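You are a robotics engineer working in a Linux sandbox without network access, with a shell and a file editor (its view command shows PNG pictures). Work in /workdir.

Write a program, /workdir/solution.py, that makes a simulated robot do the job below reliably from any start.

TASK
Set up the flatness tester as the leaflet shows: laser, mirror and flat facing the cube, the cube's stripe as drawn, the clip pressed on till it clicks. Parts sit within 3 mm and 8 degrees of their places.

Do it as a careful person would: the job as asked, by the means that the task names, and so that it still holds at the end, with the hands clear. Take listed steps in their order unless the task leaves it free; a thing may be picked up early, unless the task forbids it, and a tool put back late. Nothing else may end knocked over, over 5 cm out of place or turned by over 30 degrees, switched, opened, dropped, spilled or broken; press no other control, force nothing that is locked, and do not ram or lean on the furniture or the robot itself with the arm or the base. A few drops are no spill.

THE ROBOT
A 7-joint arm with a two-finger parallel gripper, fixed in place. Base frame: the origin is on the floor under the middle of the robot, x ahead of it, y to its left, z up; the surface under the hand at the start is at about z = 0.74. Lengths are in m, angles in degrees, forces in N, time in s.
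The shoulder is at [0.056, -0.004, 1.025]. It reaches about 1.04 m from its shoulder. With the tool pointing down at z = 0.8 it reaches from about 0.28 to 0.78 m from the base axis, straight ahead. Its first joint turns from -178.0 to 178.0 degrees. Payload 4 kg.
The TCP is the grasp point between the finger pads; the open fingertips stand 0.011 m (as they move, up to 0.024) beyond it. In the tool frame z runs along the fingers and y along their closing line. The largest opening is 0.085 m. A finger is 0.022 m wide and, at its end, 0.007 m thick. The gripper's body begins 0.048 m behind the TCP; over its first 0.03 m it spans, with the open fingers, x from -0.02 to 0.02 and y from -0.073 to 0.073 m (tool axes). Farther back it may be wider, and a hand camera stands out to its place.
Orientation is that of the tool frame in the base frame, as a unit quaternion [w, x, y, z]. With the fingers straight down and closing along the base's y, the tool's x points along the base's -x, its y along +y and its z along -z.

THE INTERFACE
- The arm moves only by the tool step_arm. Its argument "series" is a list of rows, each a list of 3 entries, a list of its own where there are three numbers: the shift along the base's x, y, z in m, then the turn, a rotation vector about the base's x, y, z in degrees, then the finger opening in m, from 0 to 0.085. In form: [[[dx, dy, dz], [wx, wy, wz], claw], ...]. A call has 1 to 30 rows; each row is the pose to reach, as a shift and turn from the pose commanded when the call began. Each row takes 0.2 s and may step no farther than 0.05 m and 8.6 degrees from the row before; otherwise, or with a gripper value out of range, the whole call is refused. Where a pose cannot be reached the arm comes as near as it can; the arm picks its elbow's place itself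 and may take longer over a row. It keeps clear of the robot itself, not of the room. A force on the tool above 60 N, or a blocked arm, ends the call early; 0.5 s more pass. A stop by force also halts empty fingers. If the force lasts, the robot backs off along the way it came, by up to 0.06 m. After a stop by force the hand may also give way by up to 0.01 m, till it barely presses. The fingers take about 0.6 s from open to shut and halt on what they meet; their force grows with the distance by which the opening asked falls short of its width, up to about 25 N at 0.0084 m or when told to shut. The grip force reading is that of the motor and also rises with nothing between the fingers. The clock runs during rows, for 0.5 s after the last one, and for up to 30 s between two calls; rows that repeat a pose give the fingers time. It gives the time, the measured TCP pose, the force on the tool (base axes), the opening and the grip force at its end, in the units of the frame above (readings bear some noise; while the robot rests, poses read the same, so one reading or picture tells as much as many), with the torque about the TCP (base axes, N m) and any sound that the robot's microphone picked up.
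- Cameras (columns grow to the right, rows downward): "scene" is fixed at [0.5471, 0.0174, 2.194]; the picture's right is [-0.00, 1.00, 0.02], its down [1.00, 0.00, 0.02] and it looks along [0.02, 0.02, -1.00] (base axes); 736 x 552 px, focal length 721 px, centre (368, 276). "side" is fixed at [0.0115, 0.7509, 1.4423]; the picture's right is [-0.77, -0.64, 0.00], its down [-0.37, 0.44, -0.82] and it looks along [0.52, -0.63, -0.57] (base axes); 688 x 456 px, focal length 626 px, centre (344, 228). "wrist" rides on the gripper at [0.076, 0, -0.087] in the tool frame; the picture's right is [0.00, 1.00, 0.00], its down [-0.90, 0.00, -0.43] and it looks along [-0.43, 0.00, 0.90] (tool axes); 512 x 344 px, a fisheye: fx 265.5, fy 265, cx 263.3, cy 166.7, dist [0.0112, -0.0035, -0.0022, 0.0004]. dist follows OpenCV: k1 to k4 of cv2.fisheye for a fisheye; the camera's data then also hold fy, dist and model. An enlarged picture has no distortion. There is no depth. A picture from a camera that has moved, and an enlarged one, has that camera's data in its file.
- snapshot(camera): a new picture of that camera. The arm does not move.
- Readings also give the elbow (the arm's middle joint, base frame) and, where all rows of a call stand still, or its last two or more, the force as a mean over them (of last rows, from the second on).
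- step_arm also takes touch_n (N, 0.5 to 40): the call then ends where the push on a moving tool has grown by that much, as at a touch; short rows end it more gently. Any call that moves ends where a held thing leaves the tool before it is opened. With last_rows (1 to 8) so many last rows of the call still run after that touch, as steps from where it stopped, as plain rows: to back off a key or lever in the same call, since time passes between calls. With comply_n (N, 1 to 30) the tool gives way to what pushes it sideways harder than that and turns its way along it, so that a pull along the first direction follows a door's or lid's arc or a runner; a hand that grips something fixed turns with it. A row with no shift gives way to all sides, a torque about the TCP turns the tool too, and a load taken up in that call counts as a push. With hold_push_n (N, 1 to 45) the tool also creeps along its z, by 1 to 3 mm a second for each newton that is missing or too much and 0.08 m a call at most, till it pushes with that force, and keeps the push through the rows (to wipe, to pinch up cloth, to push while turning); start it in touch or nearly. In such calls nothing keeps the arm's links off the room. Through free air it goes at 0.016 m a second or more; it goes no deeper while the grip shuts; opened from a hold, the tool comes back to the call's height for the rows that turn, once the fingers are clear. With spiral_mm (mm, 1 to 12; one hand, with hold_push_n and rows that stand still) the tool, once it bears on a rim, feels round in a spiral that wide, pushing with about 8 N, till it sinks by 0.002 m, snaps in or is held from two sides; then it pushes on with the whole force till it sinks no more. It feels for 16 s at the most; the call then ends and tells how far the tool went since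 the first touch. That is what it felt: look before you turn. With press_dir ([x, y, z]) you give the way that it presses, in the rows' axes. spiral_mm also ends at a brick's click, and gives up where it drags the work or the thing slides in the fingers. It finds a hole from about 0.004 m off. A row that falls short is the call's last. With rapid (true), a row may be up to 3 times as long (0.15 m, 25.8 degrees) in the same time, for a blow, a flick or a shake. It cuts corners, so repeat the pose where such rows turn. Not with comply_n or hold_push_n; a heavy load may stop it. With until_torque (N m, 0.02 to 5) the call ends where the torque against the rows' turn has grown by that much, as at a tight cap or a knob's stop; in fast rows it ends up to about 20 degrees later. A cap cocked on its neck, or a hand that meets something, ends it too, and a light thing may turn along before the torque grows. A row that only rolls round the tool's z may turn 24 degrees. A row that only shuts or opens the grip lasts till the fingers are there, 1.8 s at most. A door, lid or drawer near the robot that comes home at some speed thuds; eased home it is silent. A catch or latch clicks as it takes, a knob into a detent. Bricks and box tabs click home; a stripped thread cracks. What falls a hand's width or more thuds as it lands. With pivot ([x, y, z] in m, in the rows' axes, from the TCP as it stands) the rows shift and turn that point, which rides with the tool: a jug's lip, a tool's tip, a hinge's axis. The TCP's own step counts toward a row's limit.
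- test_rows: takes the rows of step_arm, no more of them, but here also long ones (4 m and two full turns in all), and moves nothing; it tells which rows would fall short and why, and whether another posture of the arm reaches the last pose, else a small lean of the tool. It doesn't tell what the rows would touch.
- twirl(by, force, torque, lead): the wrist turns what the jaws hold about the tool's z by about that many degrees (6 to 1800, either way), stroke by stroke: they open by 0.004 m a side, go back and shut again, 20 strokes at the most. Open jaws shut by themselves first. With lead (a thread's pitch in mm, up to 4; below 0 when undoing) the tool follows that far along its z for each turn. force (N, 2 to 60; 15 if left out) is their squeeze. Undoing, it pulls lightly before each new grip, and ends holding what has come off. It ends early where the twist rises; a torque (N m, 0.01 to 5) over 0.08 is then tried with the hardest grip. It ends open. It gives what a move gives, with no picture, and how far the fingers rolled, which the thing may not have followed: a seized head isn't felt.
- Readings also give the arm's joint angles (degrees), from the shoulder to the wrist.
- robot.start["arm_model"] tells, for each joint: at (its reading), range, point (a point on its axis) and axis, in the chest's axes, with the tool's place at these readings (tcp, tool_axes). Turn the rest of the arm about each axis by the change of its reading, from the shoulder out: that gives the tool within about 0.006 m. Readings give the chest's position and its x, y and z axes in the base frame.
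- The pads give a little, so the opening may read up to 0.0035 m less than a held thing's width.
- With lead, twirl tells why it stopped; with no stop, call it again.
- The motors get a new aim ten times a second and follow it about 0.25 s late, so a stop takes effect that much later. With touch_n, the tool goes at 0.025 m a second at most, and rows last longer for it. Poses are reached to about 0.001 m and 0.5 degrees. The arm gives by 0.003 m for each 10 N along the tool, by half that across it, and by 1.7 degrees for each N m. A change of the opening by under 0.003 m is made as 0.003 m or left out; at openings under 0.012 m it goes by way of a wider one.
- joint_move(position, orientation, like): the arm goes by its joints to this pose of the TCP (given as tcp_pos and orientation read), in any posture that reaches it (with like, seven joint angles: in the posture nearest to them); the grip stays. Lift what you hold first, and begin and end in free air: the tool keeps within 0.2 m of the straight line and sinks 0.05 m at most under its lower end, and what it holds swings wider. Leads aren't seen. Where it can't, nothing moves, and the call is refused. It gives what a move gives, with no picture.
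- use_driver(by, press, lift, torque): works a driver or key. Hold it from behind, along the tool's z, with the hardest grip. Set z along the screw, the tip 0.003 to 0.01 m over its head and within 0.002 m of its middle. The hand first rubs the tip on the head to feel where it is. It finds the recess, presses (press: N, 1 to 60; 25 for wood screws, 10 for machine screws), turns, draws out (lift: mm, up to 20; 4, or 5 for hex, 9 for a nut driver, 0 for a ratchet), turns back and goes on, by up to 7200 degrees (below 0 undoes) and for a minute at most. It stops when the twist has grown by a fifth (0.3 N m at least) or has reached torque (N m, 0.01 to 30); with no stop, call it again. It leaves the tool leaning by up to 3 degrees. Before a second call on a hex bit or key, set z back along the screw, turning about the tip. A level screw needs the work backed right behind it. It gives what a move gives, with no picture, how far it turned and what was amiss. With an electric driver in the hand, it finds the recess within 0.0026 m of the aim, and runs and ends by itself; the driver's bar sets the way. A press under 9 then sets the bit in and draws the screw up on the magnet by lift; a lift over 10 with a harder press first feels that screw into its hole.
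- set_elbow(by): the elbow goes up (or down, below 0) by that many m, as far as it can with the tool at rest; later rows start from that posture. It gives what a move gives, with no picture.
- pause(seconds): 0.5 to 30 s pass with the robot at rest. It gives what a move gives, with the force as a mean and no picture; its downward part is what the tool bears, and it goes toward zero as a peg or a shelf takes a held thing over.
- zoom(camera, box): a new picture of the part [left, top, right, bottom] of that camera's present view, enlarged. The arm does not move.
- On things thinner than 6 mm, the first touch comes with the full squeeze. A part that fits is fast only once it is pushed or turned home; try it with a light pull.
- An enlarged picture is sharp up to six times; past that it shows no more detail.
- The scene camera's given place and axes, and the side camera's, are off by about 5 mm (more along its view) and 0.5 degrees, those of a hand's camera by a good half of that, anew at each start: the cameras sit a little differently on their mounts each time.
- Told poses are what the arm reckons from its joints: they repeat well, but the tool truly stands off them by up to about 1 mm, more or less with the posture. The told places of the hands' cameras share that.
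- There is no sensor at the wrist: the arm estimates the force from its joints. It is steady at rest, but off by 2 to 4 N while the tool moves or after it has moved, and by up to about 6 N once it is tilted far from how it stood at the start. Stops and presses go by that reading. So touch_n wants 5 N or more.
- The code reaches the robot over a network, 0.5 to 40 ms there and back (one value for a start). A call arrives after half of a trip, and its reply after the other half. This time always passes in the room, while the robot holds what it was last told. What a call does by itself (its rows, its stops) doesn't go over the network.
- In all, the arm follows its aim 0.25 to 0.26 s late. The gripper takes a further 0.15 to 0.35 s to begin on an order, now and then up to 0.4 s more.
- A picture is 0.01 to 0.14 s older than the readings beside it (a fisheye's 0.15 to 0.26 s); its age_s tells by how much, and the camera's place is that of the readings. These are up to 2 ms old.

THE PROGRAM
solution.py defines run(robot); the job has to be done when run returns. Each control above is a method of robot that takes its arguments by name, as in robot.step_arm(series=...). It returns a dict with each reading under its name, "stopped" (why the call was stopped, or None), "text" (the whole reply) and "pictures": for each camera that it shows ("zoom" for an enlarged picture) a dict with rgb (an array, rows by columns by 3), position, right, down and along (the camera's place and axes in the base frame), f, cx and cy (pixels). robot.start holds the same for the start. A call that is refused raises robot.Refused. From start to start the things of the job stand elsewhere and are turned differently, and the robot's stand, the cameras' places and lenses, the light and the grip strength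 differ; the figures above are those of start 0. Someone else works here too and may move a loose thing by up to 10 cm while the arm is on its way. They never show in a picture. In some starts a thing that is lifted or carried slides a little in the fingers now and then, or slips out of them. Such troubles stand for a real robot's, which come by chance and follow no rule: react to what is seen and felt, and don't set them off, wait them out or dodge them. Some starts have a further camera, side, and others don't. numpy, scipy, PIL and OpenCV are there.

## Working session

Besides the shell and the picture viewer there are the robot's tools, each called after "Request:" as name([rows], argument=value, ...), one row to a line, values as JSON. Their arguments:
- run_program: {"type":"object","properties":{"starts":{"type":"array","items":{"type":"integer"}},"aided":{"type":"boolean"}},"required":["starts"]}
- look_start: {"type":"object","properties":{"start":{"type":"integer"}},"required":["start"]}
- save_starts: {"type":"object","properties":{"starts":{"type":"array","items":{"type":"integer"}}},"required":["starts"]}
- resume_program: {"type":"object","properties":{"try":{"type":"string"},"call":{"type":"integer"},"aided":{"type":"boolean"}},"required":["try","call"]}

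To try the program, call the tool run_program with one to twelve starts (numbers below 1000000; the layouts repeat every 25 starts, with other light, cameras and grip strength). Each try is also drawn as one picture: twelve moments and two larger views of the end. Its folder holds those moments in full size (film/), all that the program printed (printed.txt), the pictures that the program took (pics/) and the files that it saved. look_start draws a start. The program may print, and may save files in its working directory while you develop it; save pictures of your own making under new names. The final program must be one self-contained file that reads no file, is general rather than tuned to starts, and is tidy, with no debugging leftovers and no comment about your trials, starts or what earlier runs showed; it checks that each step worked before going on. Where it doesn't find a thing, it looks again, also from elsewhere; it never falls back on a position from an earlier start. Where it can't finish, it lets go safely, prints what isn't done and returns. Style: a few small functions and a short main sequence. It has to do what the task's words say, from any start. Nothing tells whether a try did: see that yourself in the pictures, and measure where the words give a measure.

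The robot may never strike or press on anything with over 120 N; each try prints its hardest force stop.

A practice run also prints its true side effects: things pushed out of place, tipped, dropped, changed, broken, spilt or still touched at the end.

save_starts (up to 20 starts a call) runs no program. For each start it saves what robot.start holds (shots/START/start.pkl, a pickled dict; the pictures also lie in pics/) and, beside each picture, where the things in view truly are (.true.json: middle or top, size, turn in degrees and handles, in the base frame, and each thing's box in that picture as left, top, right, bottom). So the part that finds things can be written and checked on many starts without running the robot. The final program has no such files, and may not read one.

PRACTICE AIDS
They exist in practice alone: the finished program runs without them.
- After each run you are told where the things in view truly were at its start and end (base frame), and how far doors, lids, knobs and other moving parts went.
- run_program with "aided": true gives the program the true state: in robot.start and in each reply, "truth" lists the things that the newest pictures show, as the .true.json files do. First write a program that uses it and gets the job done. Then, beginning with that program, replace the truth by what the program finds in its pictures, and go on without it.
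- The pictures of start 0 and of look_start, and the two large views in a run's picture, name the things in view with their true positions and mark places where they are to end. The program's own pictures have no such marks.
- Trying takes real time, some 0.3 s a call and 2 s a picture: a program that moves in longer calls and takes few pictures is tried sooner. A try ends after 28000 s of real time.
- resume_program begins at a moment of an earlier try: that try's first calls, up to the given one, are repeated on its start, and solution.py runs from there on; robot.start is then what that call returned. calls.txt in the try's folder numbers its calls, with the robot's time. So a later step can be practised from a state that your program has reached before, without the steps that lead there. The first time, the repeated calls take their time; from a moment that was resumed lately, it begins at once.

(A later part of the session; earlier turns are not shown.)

```bash
cd /workdir; for f in $(ls src/*.py | head -4); do echo "#### $f"; cat $f; done
```

```text
#### src/a_shapes.py
"""Sets up the flatness tester in the leaflet's order.

Parts are found and measured by fitting their edges to the hand camera's pictures. A grasp is chosen
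that suits both where a part lies and where it goes; failing that, the part is first put down elsewhere.
Poses are 4 x 4 matrices in metres; the parts' drawings are in millimetres.
"""
import itertools
import re
from contextlib import suppress

import cv2
import numpy as np
from numpy.linalg import inv, norm
from scipy import ndimage
from scipy.optimize import least_squares
from scipy.spatial import ConvexHull, KDTree
from scipy.spatial.transform import Rotation

TABLE = 0.74
X, Y, UP = np.eye(3)


class Trouble(Exception):
    """A step went wrong; the text says how."""


# ---------------------------------------------------------------- poses

def frame(shift=(0, 0, 0), turn=(0, 0, 0)):
    pose = np.eye(4)
    pose[:3, :3] = Rotation.from_rotvec(turn, degrees=True).as_matrix()
    pose[:3, 3] = shift
    return pose


def spin(yaw, x=0., y=0., z=0.):
    return frame((x, y, z), (0, 0, yaw))


def raised(pose, by):
    return frame(UP * by) @ pose


def nudged(pose, shift=(0, 0, 0), turn=(0, 0, 0), about=(0, 0, 0)):
    """The pose shifted, and turned round one of its own points, all in the base's axes."""
    point = carry(pose, np.asarray(about, float))
    return frame(point + shift, turn) @ frame(-point) @ pose


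def carry(pose, points):
    return points @ np.swapaxes(pose[..., :3, :3], -1, -2) + (pose[:3, 3] if pose.ndim == 2 else pose[:, None, :3, 3])


def gap(start, end):
    """Shift and turn, in the base's axes, from one pose to another."""
    turn = Rotation.from_matrix(end[:3, :3] @ start[:3, :3].T).as_rotvec(degrees=True)
    return end[:3, 3] - start[:3, 3], turn


def lean(pose):
    return np.degrees(np.arccos(np.minimum(abs(pose[..., 2, 2]), 1)))


def levelled(pose, about):
    """An upright pose without its slight tilt."""
    return nudged(pose, turn=np.degrees(np.cross(pose[:3, 2], UP)), about=about)


def unit(v):
    return v / np.maximum(norm(v, axis=-1, keepdims=True), 1e-12)


def dot(a, b):
    return np.sum(a * b, -1)


def wrap(angle):
    return (angle + 180) % 360 - 180


# ---------------------------------------------------------------- shapes

def box(x, y, z):
    return np.array(list(itertools.product(x, y, z)), float)


def prism(axis, span, outline):
    return np.array([np.roll([s, a, b], axis) for a, b in outline for s in span], float)


def ring(centre, radius, axis=2, n=20):
    a = np.arange(n) * 2 * np.pi / n
    return np.roll(np.c_[radius * np.cos(a), radius * np.sin(a), 0 * a], axis - 2, axis=1) + centre


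def rod(x0, x1, z, radius):
    return np.vstack([ring((x, 0, z), radius, 0) for x in (x0, x1)])


def oblong(x0, x1, y0, y1, z):
    return np.array([[x0, y0, z], [x1, y0, z], [x1, y1, z], [x0, y1, z]], float)


def mirrored(solid, *axes):
    solids = [solid]
    for axis in axes:
        solids += [s * np.where(np.arange(3) == axis, -1, 1) for s in solids]
    return solids


def wall(axis, span, inner, outer, foot, top):
    """A wall that runs along x or y, with a lead-in on its inner top edge."""
    outline = [(inner, foot), (outer, foot), (outer, top), (inner + 1, top), (inner, top - 1.5)]
    return prism(axis, span, [p[::-1] for p in outline] if axis else outline)


def holes(z):
    return [(ring((x, 0, level), 3.55), normal) for x in (-11, 11) for level, normal in ((z, UP), (0, -UP))]


class Shape:
    """Convex solids and flat marks, with sample points along every edge that a picture can show."""

    def __init__(self, solids, marks=(), step=1.):
        self.solids = [s / 1000 for s in solids]
        self.corners = np.vstack(self.solids)
        self.low, self.high = self.corners.min(0), self.corners.max(0)
        self.middle, self.radius = (self.low + self.high) / 2, norm(self.high - self.low) / 2
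        hulls = [ConvexHull(s) for s in self.solids]
        self.planes = [np.unique(h.equations.round(7), axis=0) for h in hulls]
        edges = [(*h.points[np.delete(h.simplices[f], k)], h.equations[f, :3], h.equations[g, :3])
                 for h in hulls for (f, k), g in np.ndenumerate(h.neighbors)
                 if g > f and h.equations[f, :3] @ h.equations[g, :3] < .9995]
        edges += [(loop[k - 1] / 1000, loop[k] / 1000, np.array(normal), np.array(normal))
                  for loop, normal in marks for k in range(len(loop) == 2, len(loop))]
        samples = [(a + (b - a) * (k + .5) / n, unit(b - a), n1, n2) for a, b, n1, n2 in edges
                   for n in [max(1, round(norm(b - a) * 1000 / step))] for k in range(n)]
        points, along, n1, n2 = np.array(samples).transpose(1, 0, 2)
        around = np.array([self.contains(points + 1.2e-4 * (np.cos(a) * n1 + np.sin(a) * np.cross(along, n1)))
                           for a in np.radians(np.arange(15, 360, 30))])
        flush = (around.sum(0) == 6) & ((around != np.roll(around, 1, 0)).sum(0) == 2) & (dot(n1, n2) < .85)
        keep = ~flush & ~around.all(0)
        self.points, self.along, self.n1, self.n2 = points[keep], along[keep], n1[keep], n2[keep]
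        self.is_mark = dot(self.n1, self.n2) > .9995
        self.is_round = (dot(self.n1, self.n2) > .85) & ~self.is_mark
        grid = box(*np.linspace(self.low, self.high, 17)[1::2].T)
        self.inside = grid[self.contains(grid)]

    def contains(self, points):
        return np.any([(points @ p[:, :3].T + p[:, 3]).max(1) < 0 for p in self.planes], 0)

    def hides(self, points, eye):
        hidden = np.zeros(len(points), bool)
        for p in self.planes:
            a, b = p[:, :3] @ points.T + p[:, 3:] + 5e-5, (p[:, :3] @ eye + p[:, 3] + 5e-5)[:, None]
            t = a / (a - b + 1e-12)
            hidden |= np.where(a > 0, np.where(b < 0, t, 2), 0).max(0) < np.where((a <= 0) & (b > 0), t, 1).min(0)
        return hidden

    def visible(self, pose, eye, others=()):
        """Indices of the edge points in sight of the eye, given other (shape, pose) pairs."""
        own_eye = carry(inv(pose), eye)
        front1, front2 = dot(own_eye - self.points, self.n1) > 0, dot(own_eye - self.points, self.n2) > 0
        seen = np.flatnonzero(np.where(self.is_round, front1 != front2, front1 | front2))
        seen = seen[~self.hides(self.points[seen], own_eye)]
        middle = carry(pose, self.middle)
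        for shape, at in others:
            if norm(np.cross(carry(at, shape.middle) - eye, unit(middle - eye))) < shape.radius + self.radius:
                seen = seen[~shape.hides(carry(inv(at) @ pose, self.points[seen]), carry(inv(at), eye))]
        return seen

    def resting(self, up, yaw, place=(0, 0, 0)):
        """The pose in which it lies on a place with this axis of its own upward."""
        pose = spin(yaw) @ frame(turn=Rotation.align_vectors([UP], [up])[0].as_rotvec(degrees=True))
        return nudged(pose, place - np.r_[carry(pose, self.middle)[:2], carry(pose, self.corners)[:, 2].min()])

    def twins(self):
        """Its turns that fill the same box but differ in looks, beginning with no turn."""
        size, found = self.high - self.low, []
        for turn in sorted(Rotation.create_group('O').as_rotvec(degrees=True), key=lambda t: norm(t * (2, 2, 1))):
            twin = frame(self.middle, turn) @ frame(-self.middle)
            if np.allclose(abs(twin[:3, :3]) @ size, size):
                points = KDTree(carry(twin, self.points))
                found += [twin] * all(points.query(carry(other, self.points))[0].max() > .0012 for other in found)
        return np.array(found)


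# The board's places as the leaflet shows them from above, the laser at -x: x and y in mm, turn in degrees.
PLACES = {'cradle': (-98, 0, 0), 'seat': (30, 0, 0), 'flat': (30, 70, 0), 'mirror': (108, 0, -90),
          'screen': (30, -70, 0), 'lens': (-33, 0, 90)}
PINS = [carry(spin(turn, x, y), np.array([side, 0, 0])) for x, y, turn in PLACES.values() for side in (-11, 11)]
DECK = box((-139.6, 139.6), (-94.7, 94.7), (0, 16))
PRINT = [(oblong(*sides, 16), UP) for sides in ((-134.1, -19.85, -89.25, -58), (-60, 97, -.75, .75),
                                                (29.25, 30.75, -59.1, 59.1))]
GRID = [(ring(hole, radius, n=8), UP) for hole in box(range(-125, 126, 25), range(-75, 76, 25), [16])
        for radius in (1.95, 2.38) if hole[0] > -20 or hole[1] > -60]
BOARD = Shape([DECK], PRINT + [(ring(pin + UP * 23.8, 1.65, n=10), UP) for pin in PINS], step=3)
BOARD_CLOSE = Shape([DECK], PRINT + GRID, step=1.5)
BLOCK = Shape([box((-25, 25), (-72, 72), (0, 17.7))], step=2)
HOLDER = Shape([box((-24.2, 24.2), (-11.1, 11.1), (0, 10))] + mirrored(wall(1, (-11.1, 11.1), 18.55, 24.2, 10, 34), 0)
               + mirrored(wall(0, (14.55, 18.55), 4.4, 11.1, 10, 34), 0, 1), holes(10))
SEAT = Shape([box((-18.1, 18.1), (-18.1, 18.1), (0, 19.5))] + mirrored(wall(1, (-18.1, 18.1), 12.9, 18.1, 19.5, 25.6), 0)
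             + mirrored(wall(0, (-12.9, 12.9), 12.9, 18.1, 19.5, 25.6), 1), holes(19.5))
CRADLE = Shape([box((-19, 19), (-16, 16), (0, 21.4))] + mirrored(wall(0, (-19, 19), 10.35, 16, 21.4, 31.5), 1)
               + mirrored(wall(1, (16, 19), 9.45, 14, 11.5, 31.5), 0, 1), holes(21.4))
STRIPE = (carry(spin(45), oblong(-15.6, 15.6, -1.25, 1.25, 25)), UP)
CAP = [(carry(spin(turn), box([12.55], (-12.5, 12.5), [22.85])), carry(spin(turn), X)) for turn in (0, 90, 180, 270)]
CUBE = Shape([box((-12.5, 12.5), (-12.5, 12.5), (0, 25))], [STRIPE, *CAP])
LASER = Shape(mirrored(prism(1, (-12, 12), [(0, 32), (24, 32), (24, 20.7), (22, 19.5), (2, 19.5), (0, 20.7)]), 0)
              + [rod(-19.5, 19.5, 12, 10), rod(32, 39, 12, 4)])
CLIP = Shape([box((-9, 9), (-19.55, 19.55), (22.9, 27.9))] + mirrored(box((-9, 9), (10.8, 19.55), (12.3, 22.9)), 1)
             + mirrored(prism(0, (-9, 9), [(19.55, 0), (19.55, 12.3), (16.45, 12.3), (16.45, 2), (17.55, 0)]), 1))
SLOTS = box([0], (-.057, -.019, .019, .057), [.005])
SLAB = box((-18, 18), (-4, 4), (0, 46))
FACED_PLATE = Shape([SLAB], [(ring((0, -4.1, 22), 12.5, 1, 48), (0, -1, 0))])
CLEAR_PLATE = Shape([SLAB], [(ring((0, 4.1 * side, 22), 12.5, 1, 48), (0, side, 0)) for side in (-1, 1)])


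class Part:
    """A thing on the bench. It goes on `host` at `place`, sinking `depth` into it. `turns` are the turns
    about its z that leave it alike, `grip_cost` rates gripping it along its x, y and z, and `sides` are
    those of its axes that can point up when it lies loose, the usual one first."""

    def __init__(self, name, shape, host=None, place=None, depth=0., turns=(0, 180), grip_cost=(0, 0, 0),
                 sides=(UP, X, Y, -UP), colour=None):
        self.name, self.shape, self.host, self.place, self.depth = name, shape, host, place, depth
        self.turns, self.grip_cost, self.sides, self.colour = turns, grip_cost, sides, colour
        self.pose, self.fitted, self.unsure = None, False, False        # unsure: which way round it is
        self.last_seen, self.up = None, sides[0]                        # what is known while it is lost

    def goals(self):
        return [self.host.pose @ self.place @ spin(turn) for turn in self.turns]

    def centre(self):
        return carry(self.pose, self.shape.middle)

    def lose(self):
        self.last_seen, self.up = self.centre(), self.pose[2, :3]
        self.pose, self.fitted = None, False

    def check_place(self, tilt=7):
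        """Notes whether it sits in its place; if so, its pose is taken the way round that the leaflet has it."""
        self.fitted, goal, middle = False, self.goals()[0], self.shape.middle
        weights = (.2, 1, 1) if self.shape is LASER else 1            # it is set level where it lies
        for pose in (self.pose @ spin(turn) for turn in self.turns):
            if norm(carry(pose, middle) - carry(goal, middle)) < .005 and norm(gap(pose, goal)[1] @ goal[:3, :3] * weights) < tilt:
                self.pose, self.fitted = pose, True
                break
        return self.fitted


def leaflet_steps(board):
    """The parts in the order of the leaflet's steps 2 to 8."""
    def pinned(name, shape, place):
        x, y, turn = PLACES[place]
        return Part(name, shape, board, spin(turn, x / 1000, y / 1000, .016), .008, grip_cost=(0, .6, 0))

    def plate(name, colour, faced):
        return Part(name, FACED_PLATE if faced else CLEAR_PLATE, holders[name], frame(UP * .01), .024,
                    (0,) if faced else (0, 180), (0, 2, 0), (UP, Y, -Y, X), colour)

    cradle, seat = pinned('cradle', CRADLE, 'cradle'), pinned('seat', SEAT, 'seat')
    holders = {name: pinned(name + ' holder', HOLDER, name) for name in ('flat', 'mirror', 'screen', 'lens')}
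    return [cradle, seat,
            Part('cube', CUBE, seat, frame(UP * .0195), .006),
            Part('laser', LASER, cradle, frame(UP * .0194), .012, (0,), (1.5, 0, 0), (UP, X), 'gold'),
            Part('clip', CLIP, cradle, frame(UP * .0192), .0123, grip_cost=(2, 0, 2), sides=(X, UP, Y, -UP), colour='red'),
            *holders.values(),
            plate('flat', 'gold', True), plate('mirror', 'green', True), plate('screen', 'white', False), plate('lens', 'blue', False)]
#### src/b_vision.py

# ---------------------------------------------------------------- pictures

# How far a fit may shift (m) and turn (degrees) a pose; the last two are in the tool's axes.
LYING = np.array([.02, .02, .0007, .2, .2, 20])
LOOSE = np.array([.005, .005, .005, 6, 6, 6])
SLIDING = np.array([.005, .0005, .005, .1, .1, .1])
SWIVELLING = np.array([.005, .0005, .005, .1, 4, .1])
SURE, LIKELY = .55, .36                              # the agreement asked of a new find, and of a thing that stayed put
CLEARLY = 25                                         # the lead in evidence that settles a choice between poses
COLOURS = {'gold': (.45, .37, .18), 'green': (.21, .48, .31), 'blue': (.17, .31, .52), 'red': (.5, .26, .24),
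           'white': (.32, .345, .335)}


def camera_pose(picture):
    axes = np.array([picture['right'], picture['down'], picture['along']]).T
    return frame(picture['position'], Rotation.from_matrix(axes).as_rotvec(degrees=True))


class View:
    """A picture with the pose of its camera and the (shape, pose) pairs that are always in its way."""

    def __init__(self, picture, pose, blinds=()):
        self.picture, self.pose, self.eye, self.rgb = picture, pose, pose[:3, 3], picture['rgb']
        self.blinds, self.slopes = blinds, None

    def project(self, points):
        lens, seen = self.picture, (points - self.eye) @ self.pose[:3, :3]
        if 'dist' in lens:
            angle = np.arctan2(norm(seen[..., :2], axis=-1, keepdims=True), seen[..., 2:])
            bend = 1 + sum(k * angle ** (2 * i + 2) for i, k in enumerate(lens['dist']))
            flat = unit(seen[..., :2]) * angle * bend
        else:
            flat = seen[..., :2] / np.maximum(seen[..., 2:], 1e-3)
        return flat * (lens['f'], lens.get('fy', lens['f'])) + (lens['cx'] - .5, lens['cy'] - .5)

    def rays(self, pixels):
< truncated lines 309-504 >
...idth)
    finger = [box((-11, 11), (inner, outer + 8), (tip - 12, tip)), box((-11, 11), (inner, outer + 13), (tip - 38, tip - 10)),
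              box((-20, 20), (inner, outer + 33), (-78, 1000 * tip_length(opening) - 35))]
    return [b for link in finger for b in mirrored(link, 1)] + [box((-20, 20), (-66, 66), (-95, -48))]


def hand_points(width, opening):
    """Points all over the hand's surface, closest together at the fingertips."""
    points = []
    for corners in finger_boxes(width, opening) + HAND_BODY:
        low, high = corners.min(0), corners.max(0)
        step = 4.5 if high[2] > 0 else 9 if high[2] > -40 else 15
        grid = box(*(np.linspace(a, b, int(np.ceil((b - a) / step)) + 1) for a, b in zip(low, high)))
        points.append(grid[((grid == low) | (grid == high)).any(1)])
    return np.vstack(points) / 1000


def posture(tools):
    """For tool poses, with the elbow up: the wrist's distance from the shoulder, its bend and its roll."""
    x, z = tools[..., :3, 0], tools[..., :3, 2]
    arm = tools[..., :3, 3] - HAND_LENGTH * z - SHOULDER
    reach, ahead = norm(arm, axis=-1), unit(arm)
    slant = np.arccos(np.clip((reach ** 2 + FOREARM ** 2 - UPPER_ARM ** 2) / (2 * reach * FOREARM), -1, 1))[..., None]
    forearm = np.cos(slant) * ahead - np.sin(slant) * unit(UP - ahead[..., 2:] * ahead)
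    bend = np.degrees(np.arccos(np.clip(dot(forearm, z), -1, 1)))
    return reach, bend, np.degrees(np.arctan2(dot(np.cross(x, forearm), z), dot(x, forearm)))


def in_range(tools):
    reach, bend, roll = posture(tools)
    return np.all((reach < .733) & (bend < 116) & (abs(roll) < 174))


def strain(tools):
    """How awkward tool poses are for the arm; infinite where it can't take them."""
    reach, bend, roll = posture(tools)
    cost = (np.maximum(reach - .70, 0) / .015 + np.maximum(abs(roll) - 140, 0) / 15
            + np.maximum(35 - bend, 0) / 10 + np.maximum(bend - 105, 0) / 5)
    return np.where((reach < .729) & (reach > .27) & (bend > 15) & (bend < 114) & (abs(roll) < 168), cost, np.inf)


def effort(tools):
    """How awkward tool poses are to grip or let go in, and to rise from."""
    usable = (tools[:, 2, 2] < -.53) & (abs(tools[:, 2, 1]) < .6)
    costs = np.full(len(tools), np.inf)
    costs[usable] = (lean(tools[usable]) / 28) ** 2 + strain(tools[usable]) + strain(raised(tools[usable], .04)) / 2
    return costs


class Ground:
    """A map of how high things stand on the bench."""
    ORIGIN, CELL, SIZE = np.array([.1, -.8]), .002, (550, 850)
    PLACES = ORIGIN + CELL * np.indices(SIZE).transpose(1, 2, 0)

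    def __init__(self, heights):
        self.heights, self.widened = heights, {}

    @classmethod
    def cells(cls, points):
        return np.clip(np.rint((points[..., :2] - cls.ORIGIN) / cls.CELL).astype(int), 0, np.array(cls.SIZE) - 1)

    @classmethod
    def disc(cls, radius):
        return cv2.getStructuringElement(cv2.MORPH_ELLIPSE, (2 * round(radius / cls.CELL) + 1,) * 2)

    def overlap(self, points, margin):
        """How far sets of points must rise to be above all that stands within `margin` of them."""
        if margin not in self.widened:
            self.widened[margin] = cv2.dilate(self.heights, self.disc(margin))
        cells = self.cells(points)
        return (self.widened[margin][cells[..., 0], cells[..., 1]] - points[..., 2]).max(-1)

    def openness(self, level):
        """A map of how well a part at this level could be gripped: away from all that is higher, and in easy reach."""
        room = ndimage.distance_transform_edt(self.heights < level + .005) * self.CELL
        radius = norm(self.PLACES, axis=2)
        return np.minimum(room, .09) - abs(radius - .5) / 5 - np.maximum(radius - .8, 0)


# ---------------------------------------------------------------- grasps

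def grasps_across(part, axis):
    """Tool poses, in the part's frame, that close along one of its axes, and a cost for each."""
    shape, closing = part.shape, np.eye(3)[axis]
    width, sides = (shape.high - shape.low)[axis], []
    for face in (shape.low[axis] + .0003, shape.high[axis] - .0003):
        grid = box(*([face] if k == axis else np.arange(shape.low[k] + .0007, shape.high[k], .0015) for k in range(3)))
        sides.append(grid[shape.contains(grid)] - shape.middle)
    tips = box(np.arange(-36, 37, 4), [0], np.arange(-16, 20, 2)) / 1000
    poses, costs = [], []
    for angle in range(0, 360, 5):
        tool = frame(shape.middle, closing * angle) @ np.r_[np.c_[np.roll(np.eye(3), axis - 1, 0), np.zeros(3)], [[0, 0, 0, 1]]]
        faces = [side @ tool[:3, :3] for side in sides]
        under = [(abs(f[:, 0] - tips[:, :1]) < .0105) & (f[:, 2] < tips[:, 2:] - .001) & (f[:, 2] > tips[:, 2:] - .037)
                 for f in faces]
        area = 2.25 * np.minimum(under[0].sum(1), under[1].sum(1))
        off_centre = abs(under[0] @ faces[0][:, 0]) / np.maximum(under[0].sum(1), 1)
        behind = tips[:, 2] - carry(inv(tool), shape.corners)[:, 2].min()
        for k in np.flatnonzero((area > 15) & (behind < .045)):
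            grasp = tool @ frame(tips[k] - UP * tip_length(width))
            poses += [grasp, grasp @ np.diag([-1., -1, 1, 1])]
            costs += [150 / area[k] + off_centre[k] / .015 + abs(tips[k, 0]) / .03 + part.grip_cost[axis]] * 2
    return poses, costs


class Grasps:
    """All the ways to grip a part."""

    def __init__(self, part):
        found = [grasps_across(part, axis) for axis in range(3)]
        self.poses, self.costs = np.array(sum((f[0] for f in found), [])), np.array(sum((f[1] for f in found), []))
        self.axes = np.repeat(range(3), [len(f[0]) for f in found])
        self.widths = part.shape.high - part.shape.low
        self.points = [hand_points(width, min(width + 2 * MARGIN, .085)) for width in self.widths]

    def room_cost(self, k, pose, ground):
        return crowding(ground, carry(pose @ self.poses[k], self.points[self.axes[k]]))

    def best(self, poses, ground, tool, beat=np.inf, axes=(0, 1, 2)):
        """The cheapest grasp that suits these poses of the part, coming from this tool pose: its cost and index."""
        turning = .3 * (1 - self.poses[:, :3, 0] @ (inv(poses[0]) @ tool)[:3, 0])
        costs, best = self.costs + turning + sum(effort(pose @ self.poses) for pose in poses), (beat, None)
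        costs[~np.isin(self.axes, axes)] = np.inf
        for k in np.argsort(costs):
            cost = costs[k]
            if cost >= best[0]:
                break
            for pose in poses:
                cost += self.room_cost(k, pose, ground) if cost < best[0] else 0
            best = min(best, (cost, k), key=lambda choice: choice[0])
        return best

    def shun(self, k):
        """Makes a grasp that failed, and those much like it, dearer."""
        self.costs += 1.5 * (dot(self.poses[:, :3, :3], self.poses[k, :3, :3]).sum(1) > 2.9)


def crowding(ground, points):
    """How tight the room is for the hand; infinite where it would touch something."""
    if ground.overlap(points, .002) > -.002:
        return np.inf
    return .7 * (ground.overlap(points, .006) > -.004) + .5 * (ground.overlap(points[points[:, 2] > TABLE + .05], .016) > -.012)



def plan_push(part, ground, bare):
    """How the shut fingertips can push a part to where there is more room: the tool's first and last pose.
    `bare` is the ground without the part."""
    body, hand, centre = carry(part.pose, part.shape.points), hand_points(0, 0), part.centre() * (1, 1, 0)
    level, best = body[:, 2].min(), (np.inf, None)
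    openness = bare.openness(level)
    leans = np.array([tool_pose((0, 0, 0), heading, pitch) @ frame(-UP * tip_length(0)) @ spin(twist)
                      for heading in range(0, 360, 15) for pitch in (0, 15, 30, 37, 44, 51) for twist in range(0, 360, 30)])
    leans[:, 2, 3] += level + .005 - carry(leans, hand[hand[:, 2] > .015])[..., 2].min(1)
    for way, standoff in itertools.product(ring((0, 0, 0), 1, n=16), (.016, .028, .04)):
        gain = openness[tuple(Ground.cells(centre + way * PUSH))] - openness[tuple(Ground.cells(centre))]
        if gain < .002 or bare.overlap(body + way * np.linspace(.01, PUSH, 4)[:, None, None], 0).max() > .003:
            continue
        starts = frame(centre + way * (((body - centre) @ way).min() - standoff)) @ leans
        ends = frame(way * (standoff + PUSH - .01)) @ starts
        costs = effort(starts) + effort(ends) - 200 * gain
        for k in np.flatnonzero(costs < best[0]):
            first, last = carry(starts[k], hand), carry(ends[k], hand)
            cost = costs[k] + crowding(ground, first) + max(crowding(bare, last), crowding(bare, (first + last) / 2))
            best = min(best, (cost, (starts[k], ends[k])), key=lambda choice: choice[0])
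    return best[1]
#### src/d_motion.py

# ---------------------------------------------------------------- the arm

class Arm:
    """The robot's moves and pictures, in terms of poses."""

    def __init__(self, robot):
        self.robot, self.opening, self.clicked = robot, .085, False
        self.read(robot.start)
        self.lens = robot.start['pictures']['wrist']
        self.mount = inv(self.pose) @ camera_pose(self.lens)

    def read(self, reply):
        self.reply = reply
        self.clicked |= bool(re.search('heard.*(snap|click)', reply['text']))
        w, x, y, z = reply['orientation']
        self.pose = self.aim = frame(reply['tcp_pos'], Rotation.from_quat([x, y, z, w]).as_rotvec(degrees=True))
        return reply

    def follow(self, poses, **options):
        """One call through these poses; gives why it was stopped, if it was."""
        rows = [[*(v.tolist() for v in gap(self.aim, pose)), self.opening] for pose in poses]
        stopped = self.read(self.robot.step_arm(series=rows, **options))['stopped']
        shift, turn = gap(self.pose, poses[-1])
        if not stopped and norm(self.reply['force']) > 8:
            self.aim = poses[-1]
        elif not stopped and norm(shift) < .003 and norm(turn) < 1.5:
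            self.aim = nudged(self.pose, .7 * shift, .7 * turn)     # the arm rests a little off its aim
        return stopped

    def slide(self, goal, step=.02, **options):
        """A short straight move."""
        shift, turn = gap(self.aim, goal)
        n = int(min(max(norm(shift) / step, norm(turn) / 6) + 1, 29))
        return self.follow([nudged(self.aim, shift * k / n, turn * k / n) for k in range(1, n + 1)] + [goal], **options)

    def grip(self, opening):
        self.opening = float(np.clip(opening, 0, .085))
        self.follow([self.aim] * 2)
        return self.reply['grip_width']

    def leg(self, start, goal, roll):
        """Rows from one pose to another that turn the way the wrist, now at `roll`, can go."""
        a, b = tool_angles(start), tool_angles(goal)
        expected = posture(goal)[2] - roll + bearing(goal[:3, 3]) - bearing(start[:3, 3])
        turn = np.r_[expected + wrap(b[0] - a[0] - expected), b[1:] - a[1:]]
        shift = goal[:3, 3] - start[:3, 3]
        n = int(max(norm(shift) / .042, norm(turn) / 7.5)) + 1
        return [tool_pose(start[:3, 3] + shift * k / n, *(a + turn * k / n)) for k in range(1, n + 1)]

    def route(self, goal, ground, points, radius, upright, lowest):
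        """Up, across at the `lowest` height or above, and down, turning no farther out than `radius`, if so asked
        with the fingers straight down. Gives a cost and the rows."""
        def midway(pose):
            out = (pose[:3, 3] - SHOULDER) * (1, 1, 0)
            pose = tool_pose(pose[:3, 3], tool_angles(pose)[0]) if upright else pose
            return nudged(pose, -unit(out) * max(norm(out) - radius, 0))

        def rows(height):
            across = [raised(pose, height - pose[2, 3]) for pose in (self.pose, midway(self.pose), midway(goal), goal)]
            stops = [self.pose, *across, goal]
            rolls = [self.reply['joint angles'][6]] * 3 + [posture(stop)[2] for stop in stops[3:]]
            legs = [self.leg(a, b, roll) for a, b, roll in zip(stops, stops[1:], rolls) if norm(a - b) > 1e-4]
            return sum(legs, []) or [goal]

        level = np.array(rows(TABLE))
        swept = carry(level, points)
        rise = np.maximum(ground.overlap(swept, .016), TABLE + .035 - swept[..., 2].min(1))
        height = max(max(level[:, 2, 3] + rise) + .012, lowest)
        path = rows(height)
        reach, bend, _ = posture(np.array(path))
        out_of_range = 2 * (reach.max() > .732) + 2 * (bend.max() > 116)
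        straight = max(50 - bend.min(), 0) / 100 + max(20 - bend.min(), 0) / 20           # a straight wrist may flip
        return height + .002 * len(path) + out_of_range + straight, path

    def travel(self, goal, ground, points):
        """Goes to a pose, keeping these points of the hand and its load clear of the ground."""
        low, high = sorted((self.pose[2, 3], goal[2, 3]))
        ways = itertools.product((1, .64, .56, .48), (False, True), (low, high) if high > low + .05 else [low])
        path = min((self.route(goal, ground, points, *way) for way in ways), key=lambda route: route[0])[1]
        while path:
            leg, path = path[:29], path[29:]
            stopped = self.follow(leg + leg[-1:] * (not path))
            shift, turn = gap(self.pose, leg[-1])
            if stopped or norm(shift) > .004 or norm(turn) > 2.5:
                raise Trouble(stopped or 'the arm fell short')

    def twisted(self, limit=45):
        joints = self.reply['joint angles']
        return abs(joints[2]) > limit or joints[5] < 0

    def untwist(self, goals):
        """Goes by the joints to one of these poses in free air, in the posture that the planning takes for granted."""
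        for goal in goals:
            x, y, z, w = Rotation.from_matrix(goal[:3, :3]).as_quat()
            like = [float(bearing(goal[:3, 3])), 10, 0, 90, 0, 50, float(posture(goal)[2])]
            with suppress(self.robot.Refused):
                self.read(self.robot.joint_move(position=goal[:3, 3].tolist(), orientation=[w, x, y, z], like=like))
            if not self.twisted():
                return

    def fingers(self):
        width = self.reply['grip_width']
        return Shape(finger_boxes(width + .002, width), step=50), self.pose

    def view(self, picture):
        return View(picture, self.pose @ self.mount, [self.fingers()])

    def snapshot(self):
        return self.view(self.robot.snapshot(camera='wrist')['pictures']['wrist'])

    def zoom(self, points):
        """An enlarged picture of the hand camera that takes in these points."""
        pixels = View(self.lens, self.pose @ self.mount).project(points)
        size = np.array(self.lens['rgb'].shape[1::-1])
        half = np.clip(np.ptp(pixels, axis=0).max() / 2 + 3, 43, 150)
        middle = np.clip((pixels.min(0) + pixels.max(0)) / 2, half, size - half)
        return self.view(self.robot.zoom(camera='wrist', box=np.r_[middle - half, middle + half].tolist())['pictures']['zoom'])
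```

```bash
cd /workdir; cat src/b_vision.py; head -40 src/c_plan.py
```

```text
# ---------------------------------------------------------------- pictures

# How far a fit may shift (m) and turn (degrees) a pose; the last two are in the tool's axes.
LYING = np.array([.02, .02, .0007, .2, .2, 20])
LOOSE = np.array([.005, .005, .005, 6, 6, 6])
SLIDING = np.array([.005, .0005, .005, .1, .1, .1])
SWIVELLING = np.array([.005, .0005, .005, .1, 4, .1])
SURE, LIKELY = .55, .36                              # the agreement asked of a new find, and of a thing that stayed put
CLEARLY = 25                                         # the lead in evidence that settles a choice between poses
COLOURS = {'gold': (.45, .37, .18), 'green': (.21, .48, .31), 'blue': (.17, .31, .52), 'red': (.5, .26, .24),
           'white': (.32, .345, .335)}


def camera_pose(picture):
    axes = np.array([picture['right'], picture['down'], picture['along']]).T
    return frame(picture['position'], Rotation.from_matrix(axes).as_rotvec(degrees=True))


class View:
    """A picture with the pose of its camera and the (shape, pose) pairs that are always in its way."""

    def __init__(self, picture, pose, blinds=()):
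        self.picture, self.pose, self.eye, self.rgb = picture, pose, pose[:3, 3], picture['rgb']
        self.blinds, self.slopes = blinds, None

    def project(self, points):
        lens, seen = self.picture, (points - self.eye) @ self.pose[:3, :3]
        if 'dist' in lens:
            angle = np.arctan2(norm(seen[..., :2], axis=-1, keepdims=True), seen[..., 2:])
            bend = 1 + sum(k * angle ** (2 * i + 2) for i, k in enumerate(lens['dist']))
            flat = unit(seen[..., :2]) * angle * bend
        else:
            flat = seen[..., :2] / np.maximum(seen[..., 2:], 1e-3)
        return flat * (lens['f'], lens.get('fy', lens['f'])) + (lens['cx'] - .5, lens['cy'] - .5)

    def rays(self, pixels):
        flat = (pixels + .5 - (self.picture['cx'], self.picture['cy'])) / self.picture['f']
        return np.concatenate([flat, np.ones_like(flat[..., :1])], -1) @ self.pose[:3, :3].T

    def shows(self, pixels, border=3):
        return np.all((pixels > border) & (pixels < np.array(self.rgb.shape[1::-1]) - border), -1)

    def pixel_size(self, point):
        return norm(point - self.eye) / self.picture['f']

    def patch(self, centre, half, pixel):
        """An undistorted view aimed at a point, `half` metres to each side, `pixel` metres a pixel."""
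        n, pose = 2 * int(half / pixel), self.pose.copy()
        pose[:3, 2] = unit(centre - self.eye)
        pose[:3, 0] = unit(np.cross(pose[:3, 1], pose[:3, 2]))
        pose[:3, 1] = np.cross(pose[:3, 2], pose[:3, 0])
        view = View({'rgb': None, 'f': norm(centre - self.eye) / pixel, 'cx': n / 2, 'cy': n / 2}, pose, self.blinds)
        source = self.project(self.eye + view.rays(np.dstack(np.mgrid[:n, :n][::-1]))).astype(np.float32)
        smooth = cv2.GaussianBlur(self.rgb, (0, 0), max(.4 * pixel / self.pixel_size(centre), .3))
        view.rgb = cv2.remap(smooth, source, None, cv2.INTER_CUBIC, borderMode=cv2.BORDER_REPLICATE)
        return view

    def gradients(self):
        if self.slopes is None:
            self.slopes = gradients(self.rgb)
        return self.slopes

    def outline(self, shape, pose, others=()):
        """The edge points in the picture: their indices, pixels and normals."""
        seen = shape.visible(pose, self.eye, [*others, *self.blinds])
        pixels = self.project(carry(pose, shape.points[seen]))
        along = self.project(carry(pose, shape.points[seen] + 1e-4 * shape.along[seen])) - pixels
        ok = self.shows(pixels) & (norm(along, axis=1) > .25e-4 / self.pixel_size(pose[:3, 3]))
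        return seen[ok], pixels[ok], unit(along[ok])[:, ::-1] * (1, -1)


def gradients(rgb):
    smooth = cv2.GaussianBlur(rgb.astype(np.float32), (0, 0), .8)
    level = 64 * np.sqrt(cv2.blur(smooth.mean(2), (21, 21)) + 6)[..., None]
    return cv2.Scharr(smooth, -1, 1, 0) / level, cv2.Scharr(smooth, -1, 0, 1) / level


def edge_field(gx, gy, faint=.08):
    """Two channels that tell the edges' direction but neither their sign nor, much, their strength."""
    xx, yy, xy = dot(gx, gx), dot(gy, gy), dot(gx, gy)
    return np.dstack([xx - yy, 2 * xy]) / (xx + yy + faint ** 2)[..., None]


def edge_offsets(view, pixels, normals, reach):
    """How far along each normal the picture's nearest clear edge lies, in pixels; nan where there is none."""
    steps, along = np.arange(-reach, reach + .1, .5), normals[:, ::-1] * (1, -1)
    if not len(pixels):
        return np.zeros(0)
    lines = [(pixels[:, None] + steps[:, None] * normals[:, None] + k * along[:, None]).astype(np.float32)
             for k in (-1.5, 0, 1.5)]
    gx, gy = (sum(cv2.remap(g, line, None, cv2.INTER_LINEAR) for line in lines) / 3 for g in view.gradients())
    across, askew = (norm(gx * d[:, :1, None] + gy * d[:, 1:, None], axis=2) for d in (normals, along))
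    before, here, after = across[:, :-2], across[:, 1:-1], across[:, 2:]
    peak = (here > before) & (here >= after) & (here > 2.5 * askew[:, 1:-1]) & (here > .07)
    merit = peak * np.sqrt(np.minimum(here, .4)) / (1 + (2 * steps[1:-1] / reach) ** 2)
    best = np.arange(len(pixels)), merit.argmax(1)
    fine = .25 * (before - after)[best] / np.minimum((before - 2 * here + after)[best], -1e-9)
    return np.where(merit[best] > 0, steps[1:-1][best[1]] + fine, np.nan)


def borne_out(view, shape, pose, others):
    """For each spot of the picture where the shape should show an edge, whether it does."""
    seen, pixels, normals = view.outline(shape, pose, others)
    pixel, to_eye = view.pixel_size(pose[:3, 3]), carry(inv(pose), view.eye) - shape.points[seen]
    bevel = (dot(to_eye, shape.n1[seen]) > 0) & (dot(to_eye, shape.n2[seen]) > 0) & ~shape.is_mark[seen]
    close = abs(edge_offsets(view, pixels, normals, max(3, .0006 / pixel))) < np.maximum(.8, (.00018 + .00015 * bevel) / pixel)
    spots = np.unique(np.rint(pixels / max(1.5, .0008 / pixel)) @ (1, 1j), return_inverse=True)[1]
    return np.bincount(spots, close) > 0


def agreement(view, shape, pose, others=()):
    close = borne_out(view, shape, pose, others)
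    return close.sum() / (len(close) + 5)


def evidence(view, shape, pose, others=()):
    """Unlike the agreement, this grows with the length of the edges in sight, so it can rank rival poses."""
    close = borne_out(view, shape, pose, others)
    return close.sum() - .5 * (~close).sum()


def believed(score, pose, expected, point):
    return score > (LIKELY if norm(carry(pose, point) - carry(expected, point)) < .0025 else SURE)


def colour(view, shape, pose, others):
    """The name of the colour of a shape's +x half."""
    seen = shape.visible(pose, view.eye, [*others, *view.blinds])
    seen = seen[(shape.points[seen, 0] > 0) & ~shape.is_mark[seen]]
    pixels = view.project(carry(pose, shape.points[seen] - .002 * (shape.n1[seen] + shape.n2[seen])))
    columns, rows = np.rint(pixels[view.shows(pixels)]).astype(int).T
    rgb = np.median(view.rgb[rows, columns], 0) + 1. if len(rows) else np.ones(3)
    return min(COLOURS, key=lambda name: norm(rgb / rgb.sum() - COLOURS[name]))


def fit(view, shape, start, slack, others, reach):
    """Moves a pose till the shape's edges lie on the picture's."""
    def moved(x):
        return nudged(start, x[:3] * slack[:3], x[3:] * slack[3:], shape.middle)

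    x, pixel = np.zeros(6), view.pixel_size(carry(start, shape.middle))
    for span in np.geomspace(max(reach / pixel, 3), 2.5, 6):
        seen, pixels, normals = view.outline(shape, moved(x), others)
        offsets = edge_offsets(view, pixels, normals, span)
        found = np.isfinite(offsets)
        if found.sum() < 15:
            return start
        points, normals, offsets = shape.points[seen[found]], normals[found], offsets[found]
        slope = np.array([dot(view.project(carry(moved(x + d), points)) - pixels[found], normals)
                          for d in np.eye(6) * 1e-4]).T / 1e-4
        step = np.zeros(6)
        for _ in range(5):
            weight = 200 / len(points) / (span / 3) ** 2 / (1 + ((offsets - slope @ step) / (span / 5)) ** 2)
            step = np.linalg.solve(slope.T * weight @ slope + np.eye(6), slope.T * weight @ offsets - x)
        x += step
    return moved(x)


def search(view, shape, guesses, span, others=(), normal=UP, focus=None):
    """Slides each guessed pose over the plane with this normal, up to `span` (or, given two, across and down
    the picture); gives the best matches. `focus` is the centre and radius of a piece of the shape to go by."""
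    centre, radius = focus or (np.mean([carry(pose, shape.middle) for pose in guesses], 0), shape.radius)
    pixel = max(radius / (120 if focus else 42), .7 * view.pixel_size(centre))
    patch = view.patch(centre, 1.15 * radius + np.max(span) + 4 * pixel, pixel)
    field = cv2.GaussianBlur(edge_field(*patch.gradients()), (0, 0), .6)
    margin, matches = (np.ones(2) * span / pixel).astype(int), []
    for pose in guesses:
        _, pixels, normals = patch.outline(shape, pose, others)
        inner = patch.shows(pixels, margin + 1)
        cell, (nx, ny) = np.rint(pixels[inner]).astype(int) - margin, normals[inner].T
        stencil = np.zeros((*(len(field) - 2 * margin[::-1]), 2), np.float32)
        stencil[cell[:, 1], cell[:, 0]] = np.c_[nx * nx - ny * ny, 2 * nx * ny]
        scores = cv2.matchTemplate(field, stencil, cv2.TM_CCORR) / (dot(stencil, stencil).sum() + 20)
        _, score, _, where = cv2.minMaxLoc(scores)
        ray = patch.rays(patch.project(centre) + where - margin)
        matches.append((score, nudged(pose, patch.eye + ray * dot(centre - patch.eye, normal) / dot(ray, normal) - centre)))
    return sorted(matches, key=lambda match: -match[0])


def measure(view, shape, guesses, span, slack, others=(), **how):
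    """The best fit from the guesses' best matches."""
    starts = [start for _, start in search(view, shape, guesses, span, others, **how)[:3]]
    reaches = (.0006, .0012) if 'focus' in how else (shape.radius / 40, shape.radius / 16)
    fits = [fit(view, shape, start, slack, others, reach) for start in starts for reach in reaches]
    return max(fits, key=lambda pose: evidence(view, shape, pose, others))


def measure_leaning(view, shape, pose, span, others):
    """The best fit when the shape may be tilted any way from this pose."""
    dice, sight = np.random.default_rng(0), unit(carry(pose, shape.middle) - view.eye)
    for spread in (16, 9, 4):
        throws = dice.normal(0, spread, (10 * spread, 4))
        guesses = [nudged(pose, sight * throw[3] / 2500, throw[:3], shape.middle) for throw in throws]
        rivals = pose, measure(view, shape, [pose, *guesses], span, LOOSE, others)
        pose = max(rivals, key=lambda rival: evidence(view, shape, rival, others))
    return pose

# ---------------------------------------------------------------- the hand and the room it needs

SHOULDER = np.array([.06, 0, 1.025])
UPPER_ARM, FOREARM, HAND_LENGTH = .4208, .3143, .3096
CAMERA = np.array([.076, 0, -.087])
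HAND_BODY = [box((-40, 40), (-44, 44), (-190, -76)), box((-45, 45), (-45, 45), (-330, -190)),
             box((60, 92), (-15, 15), (-118, -79)), box((90, 103), (-15, 15), (-118, -88)),
             box((40, 88), (-50, 50), (-170, -118)), box((-61, -37), (-26, 26), (-135, -74))]
FINGERS_DOWN = np.diag([-1., 1, -1, 1])
PUSH = .04                                           # how far one stroke pushes a part
MARGIN = .005                                        # between an open finger and the part


def tool_pose(position, heading, pitch=0., roll=0.):
    return frame(position, (0, 0, heading)) @ frame(turn=(0, pitch, 0)) @ frame(turn=(roll, 0, 0)) @ FINGERS_DOWN


def tool_angles(pose):
    """Heading, pitch and roll of a tool pose."""
    return Rotation.from_matrix((pose @ FINGERS_DOWN)[:3, :3]).as_euler('ZYX', degrees=True)


def bearing(point):
    return np.degrees(np.arctan2(point[1] - SHOULDER[1], point[0] - SHOULDER[0]))


def tip_length(width):
    """How far the fingertips stand beyond the TCP at this opening."""
    return np.sqrt(.0575 ** 2 - (width / 2 - .0057) ** 2) - .033


def finger_boxes(width, opening):
    """The room that the fingers take between two openings, and the palm, in the tool frame (mm)."""
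    inner, outer, tip = 500 * width, 500 * opening, 1000 * tip_length(width)
    finger = [box((-11, 11), (inner, outer + 8), (tip - 12, tip)), box((-11, 11), (inner, outer + 13), (tip - 38, tip - 10)),
              box((-20, 20), (inner, outer + 33), (-78, 1000 * tip_length(opening) - 35))]
    return [b for link in finger for b in mirrored(link, 1)] + [box((-20, 20), (-66, 66), (-95, -48))]
```

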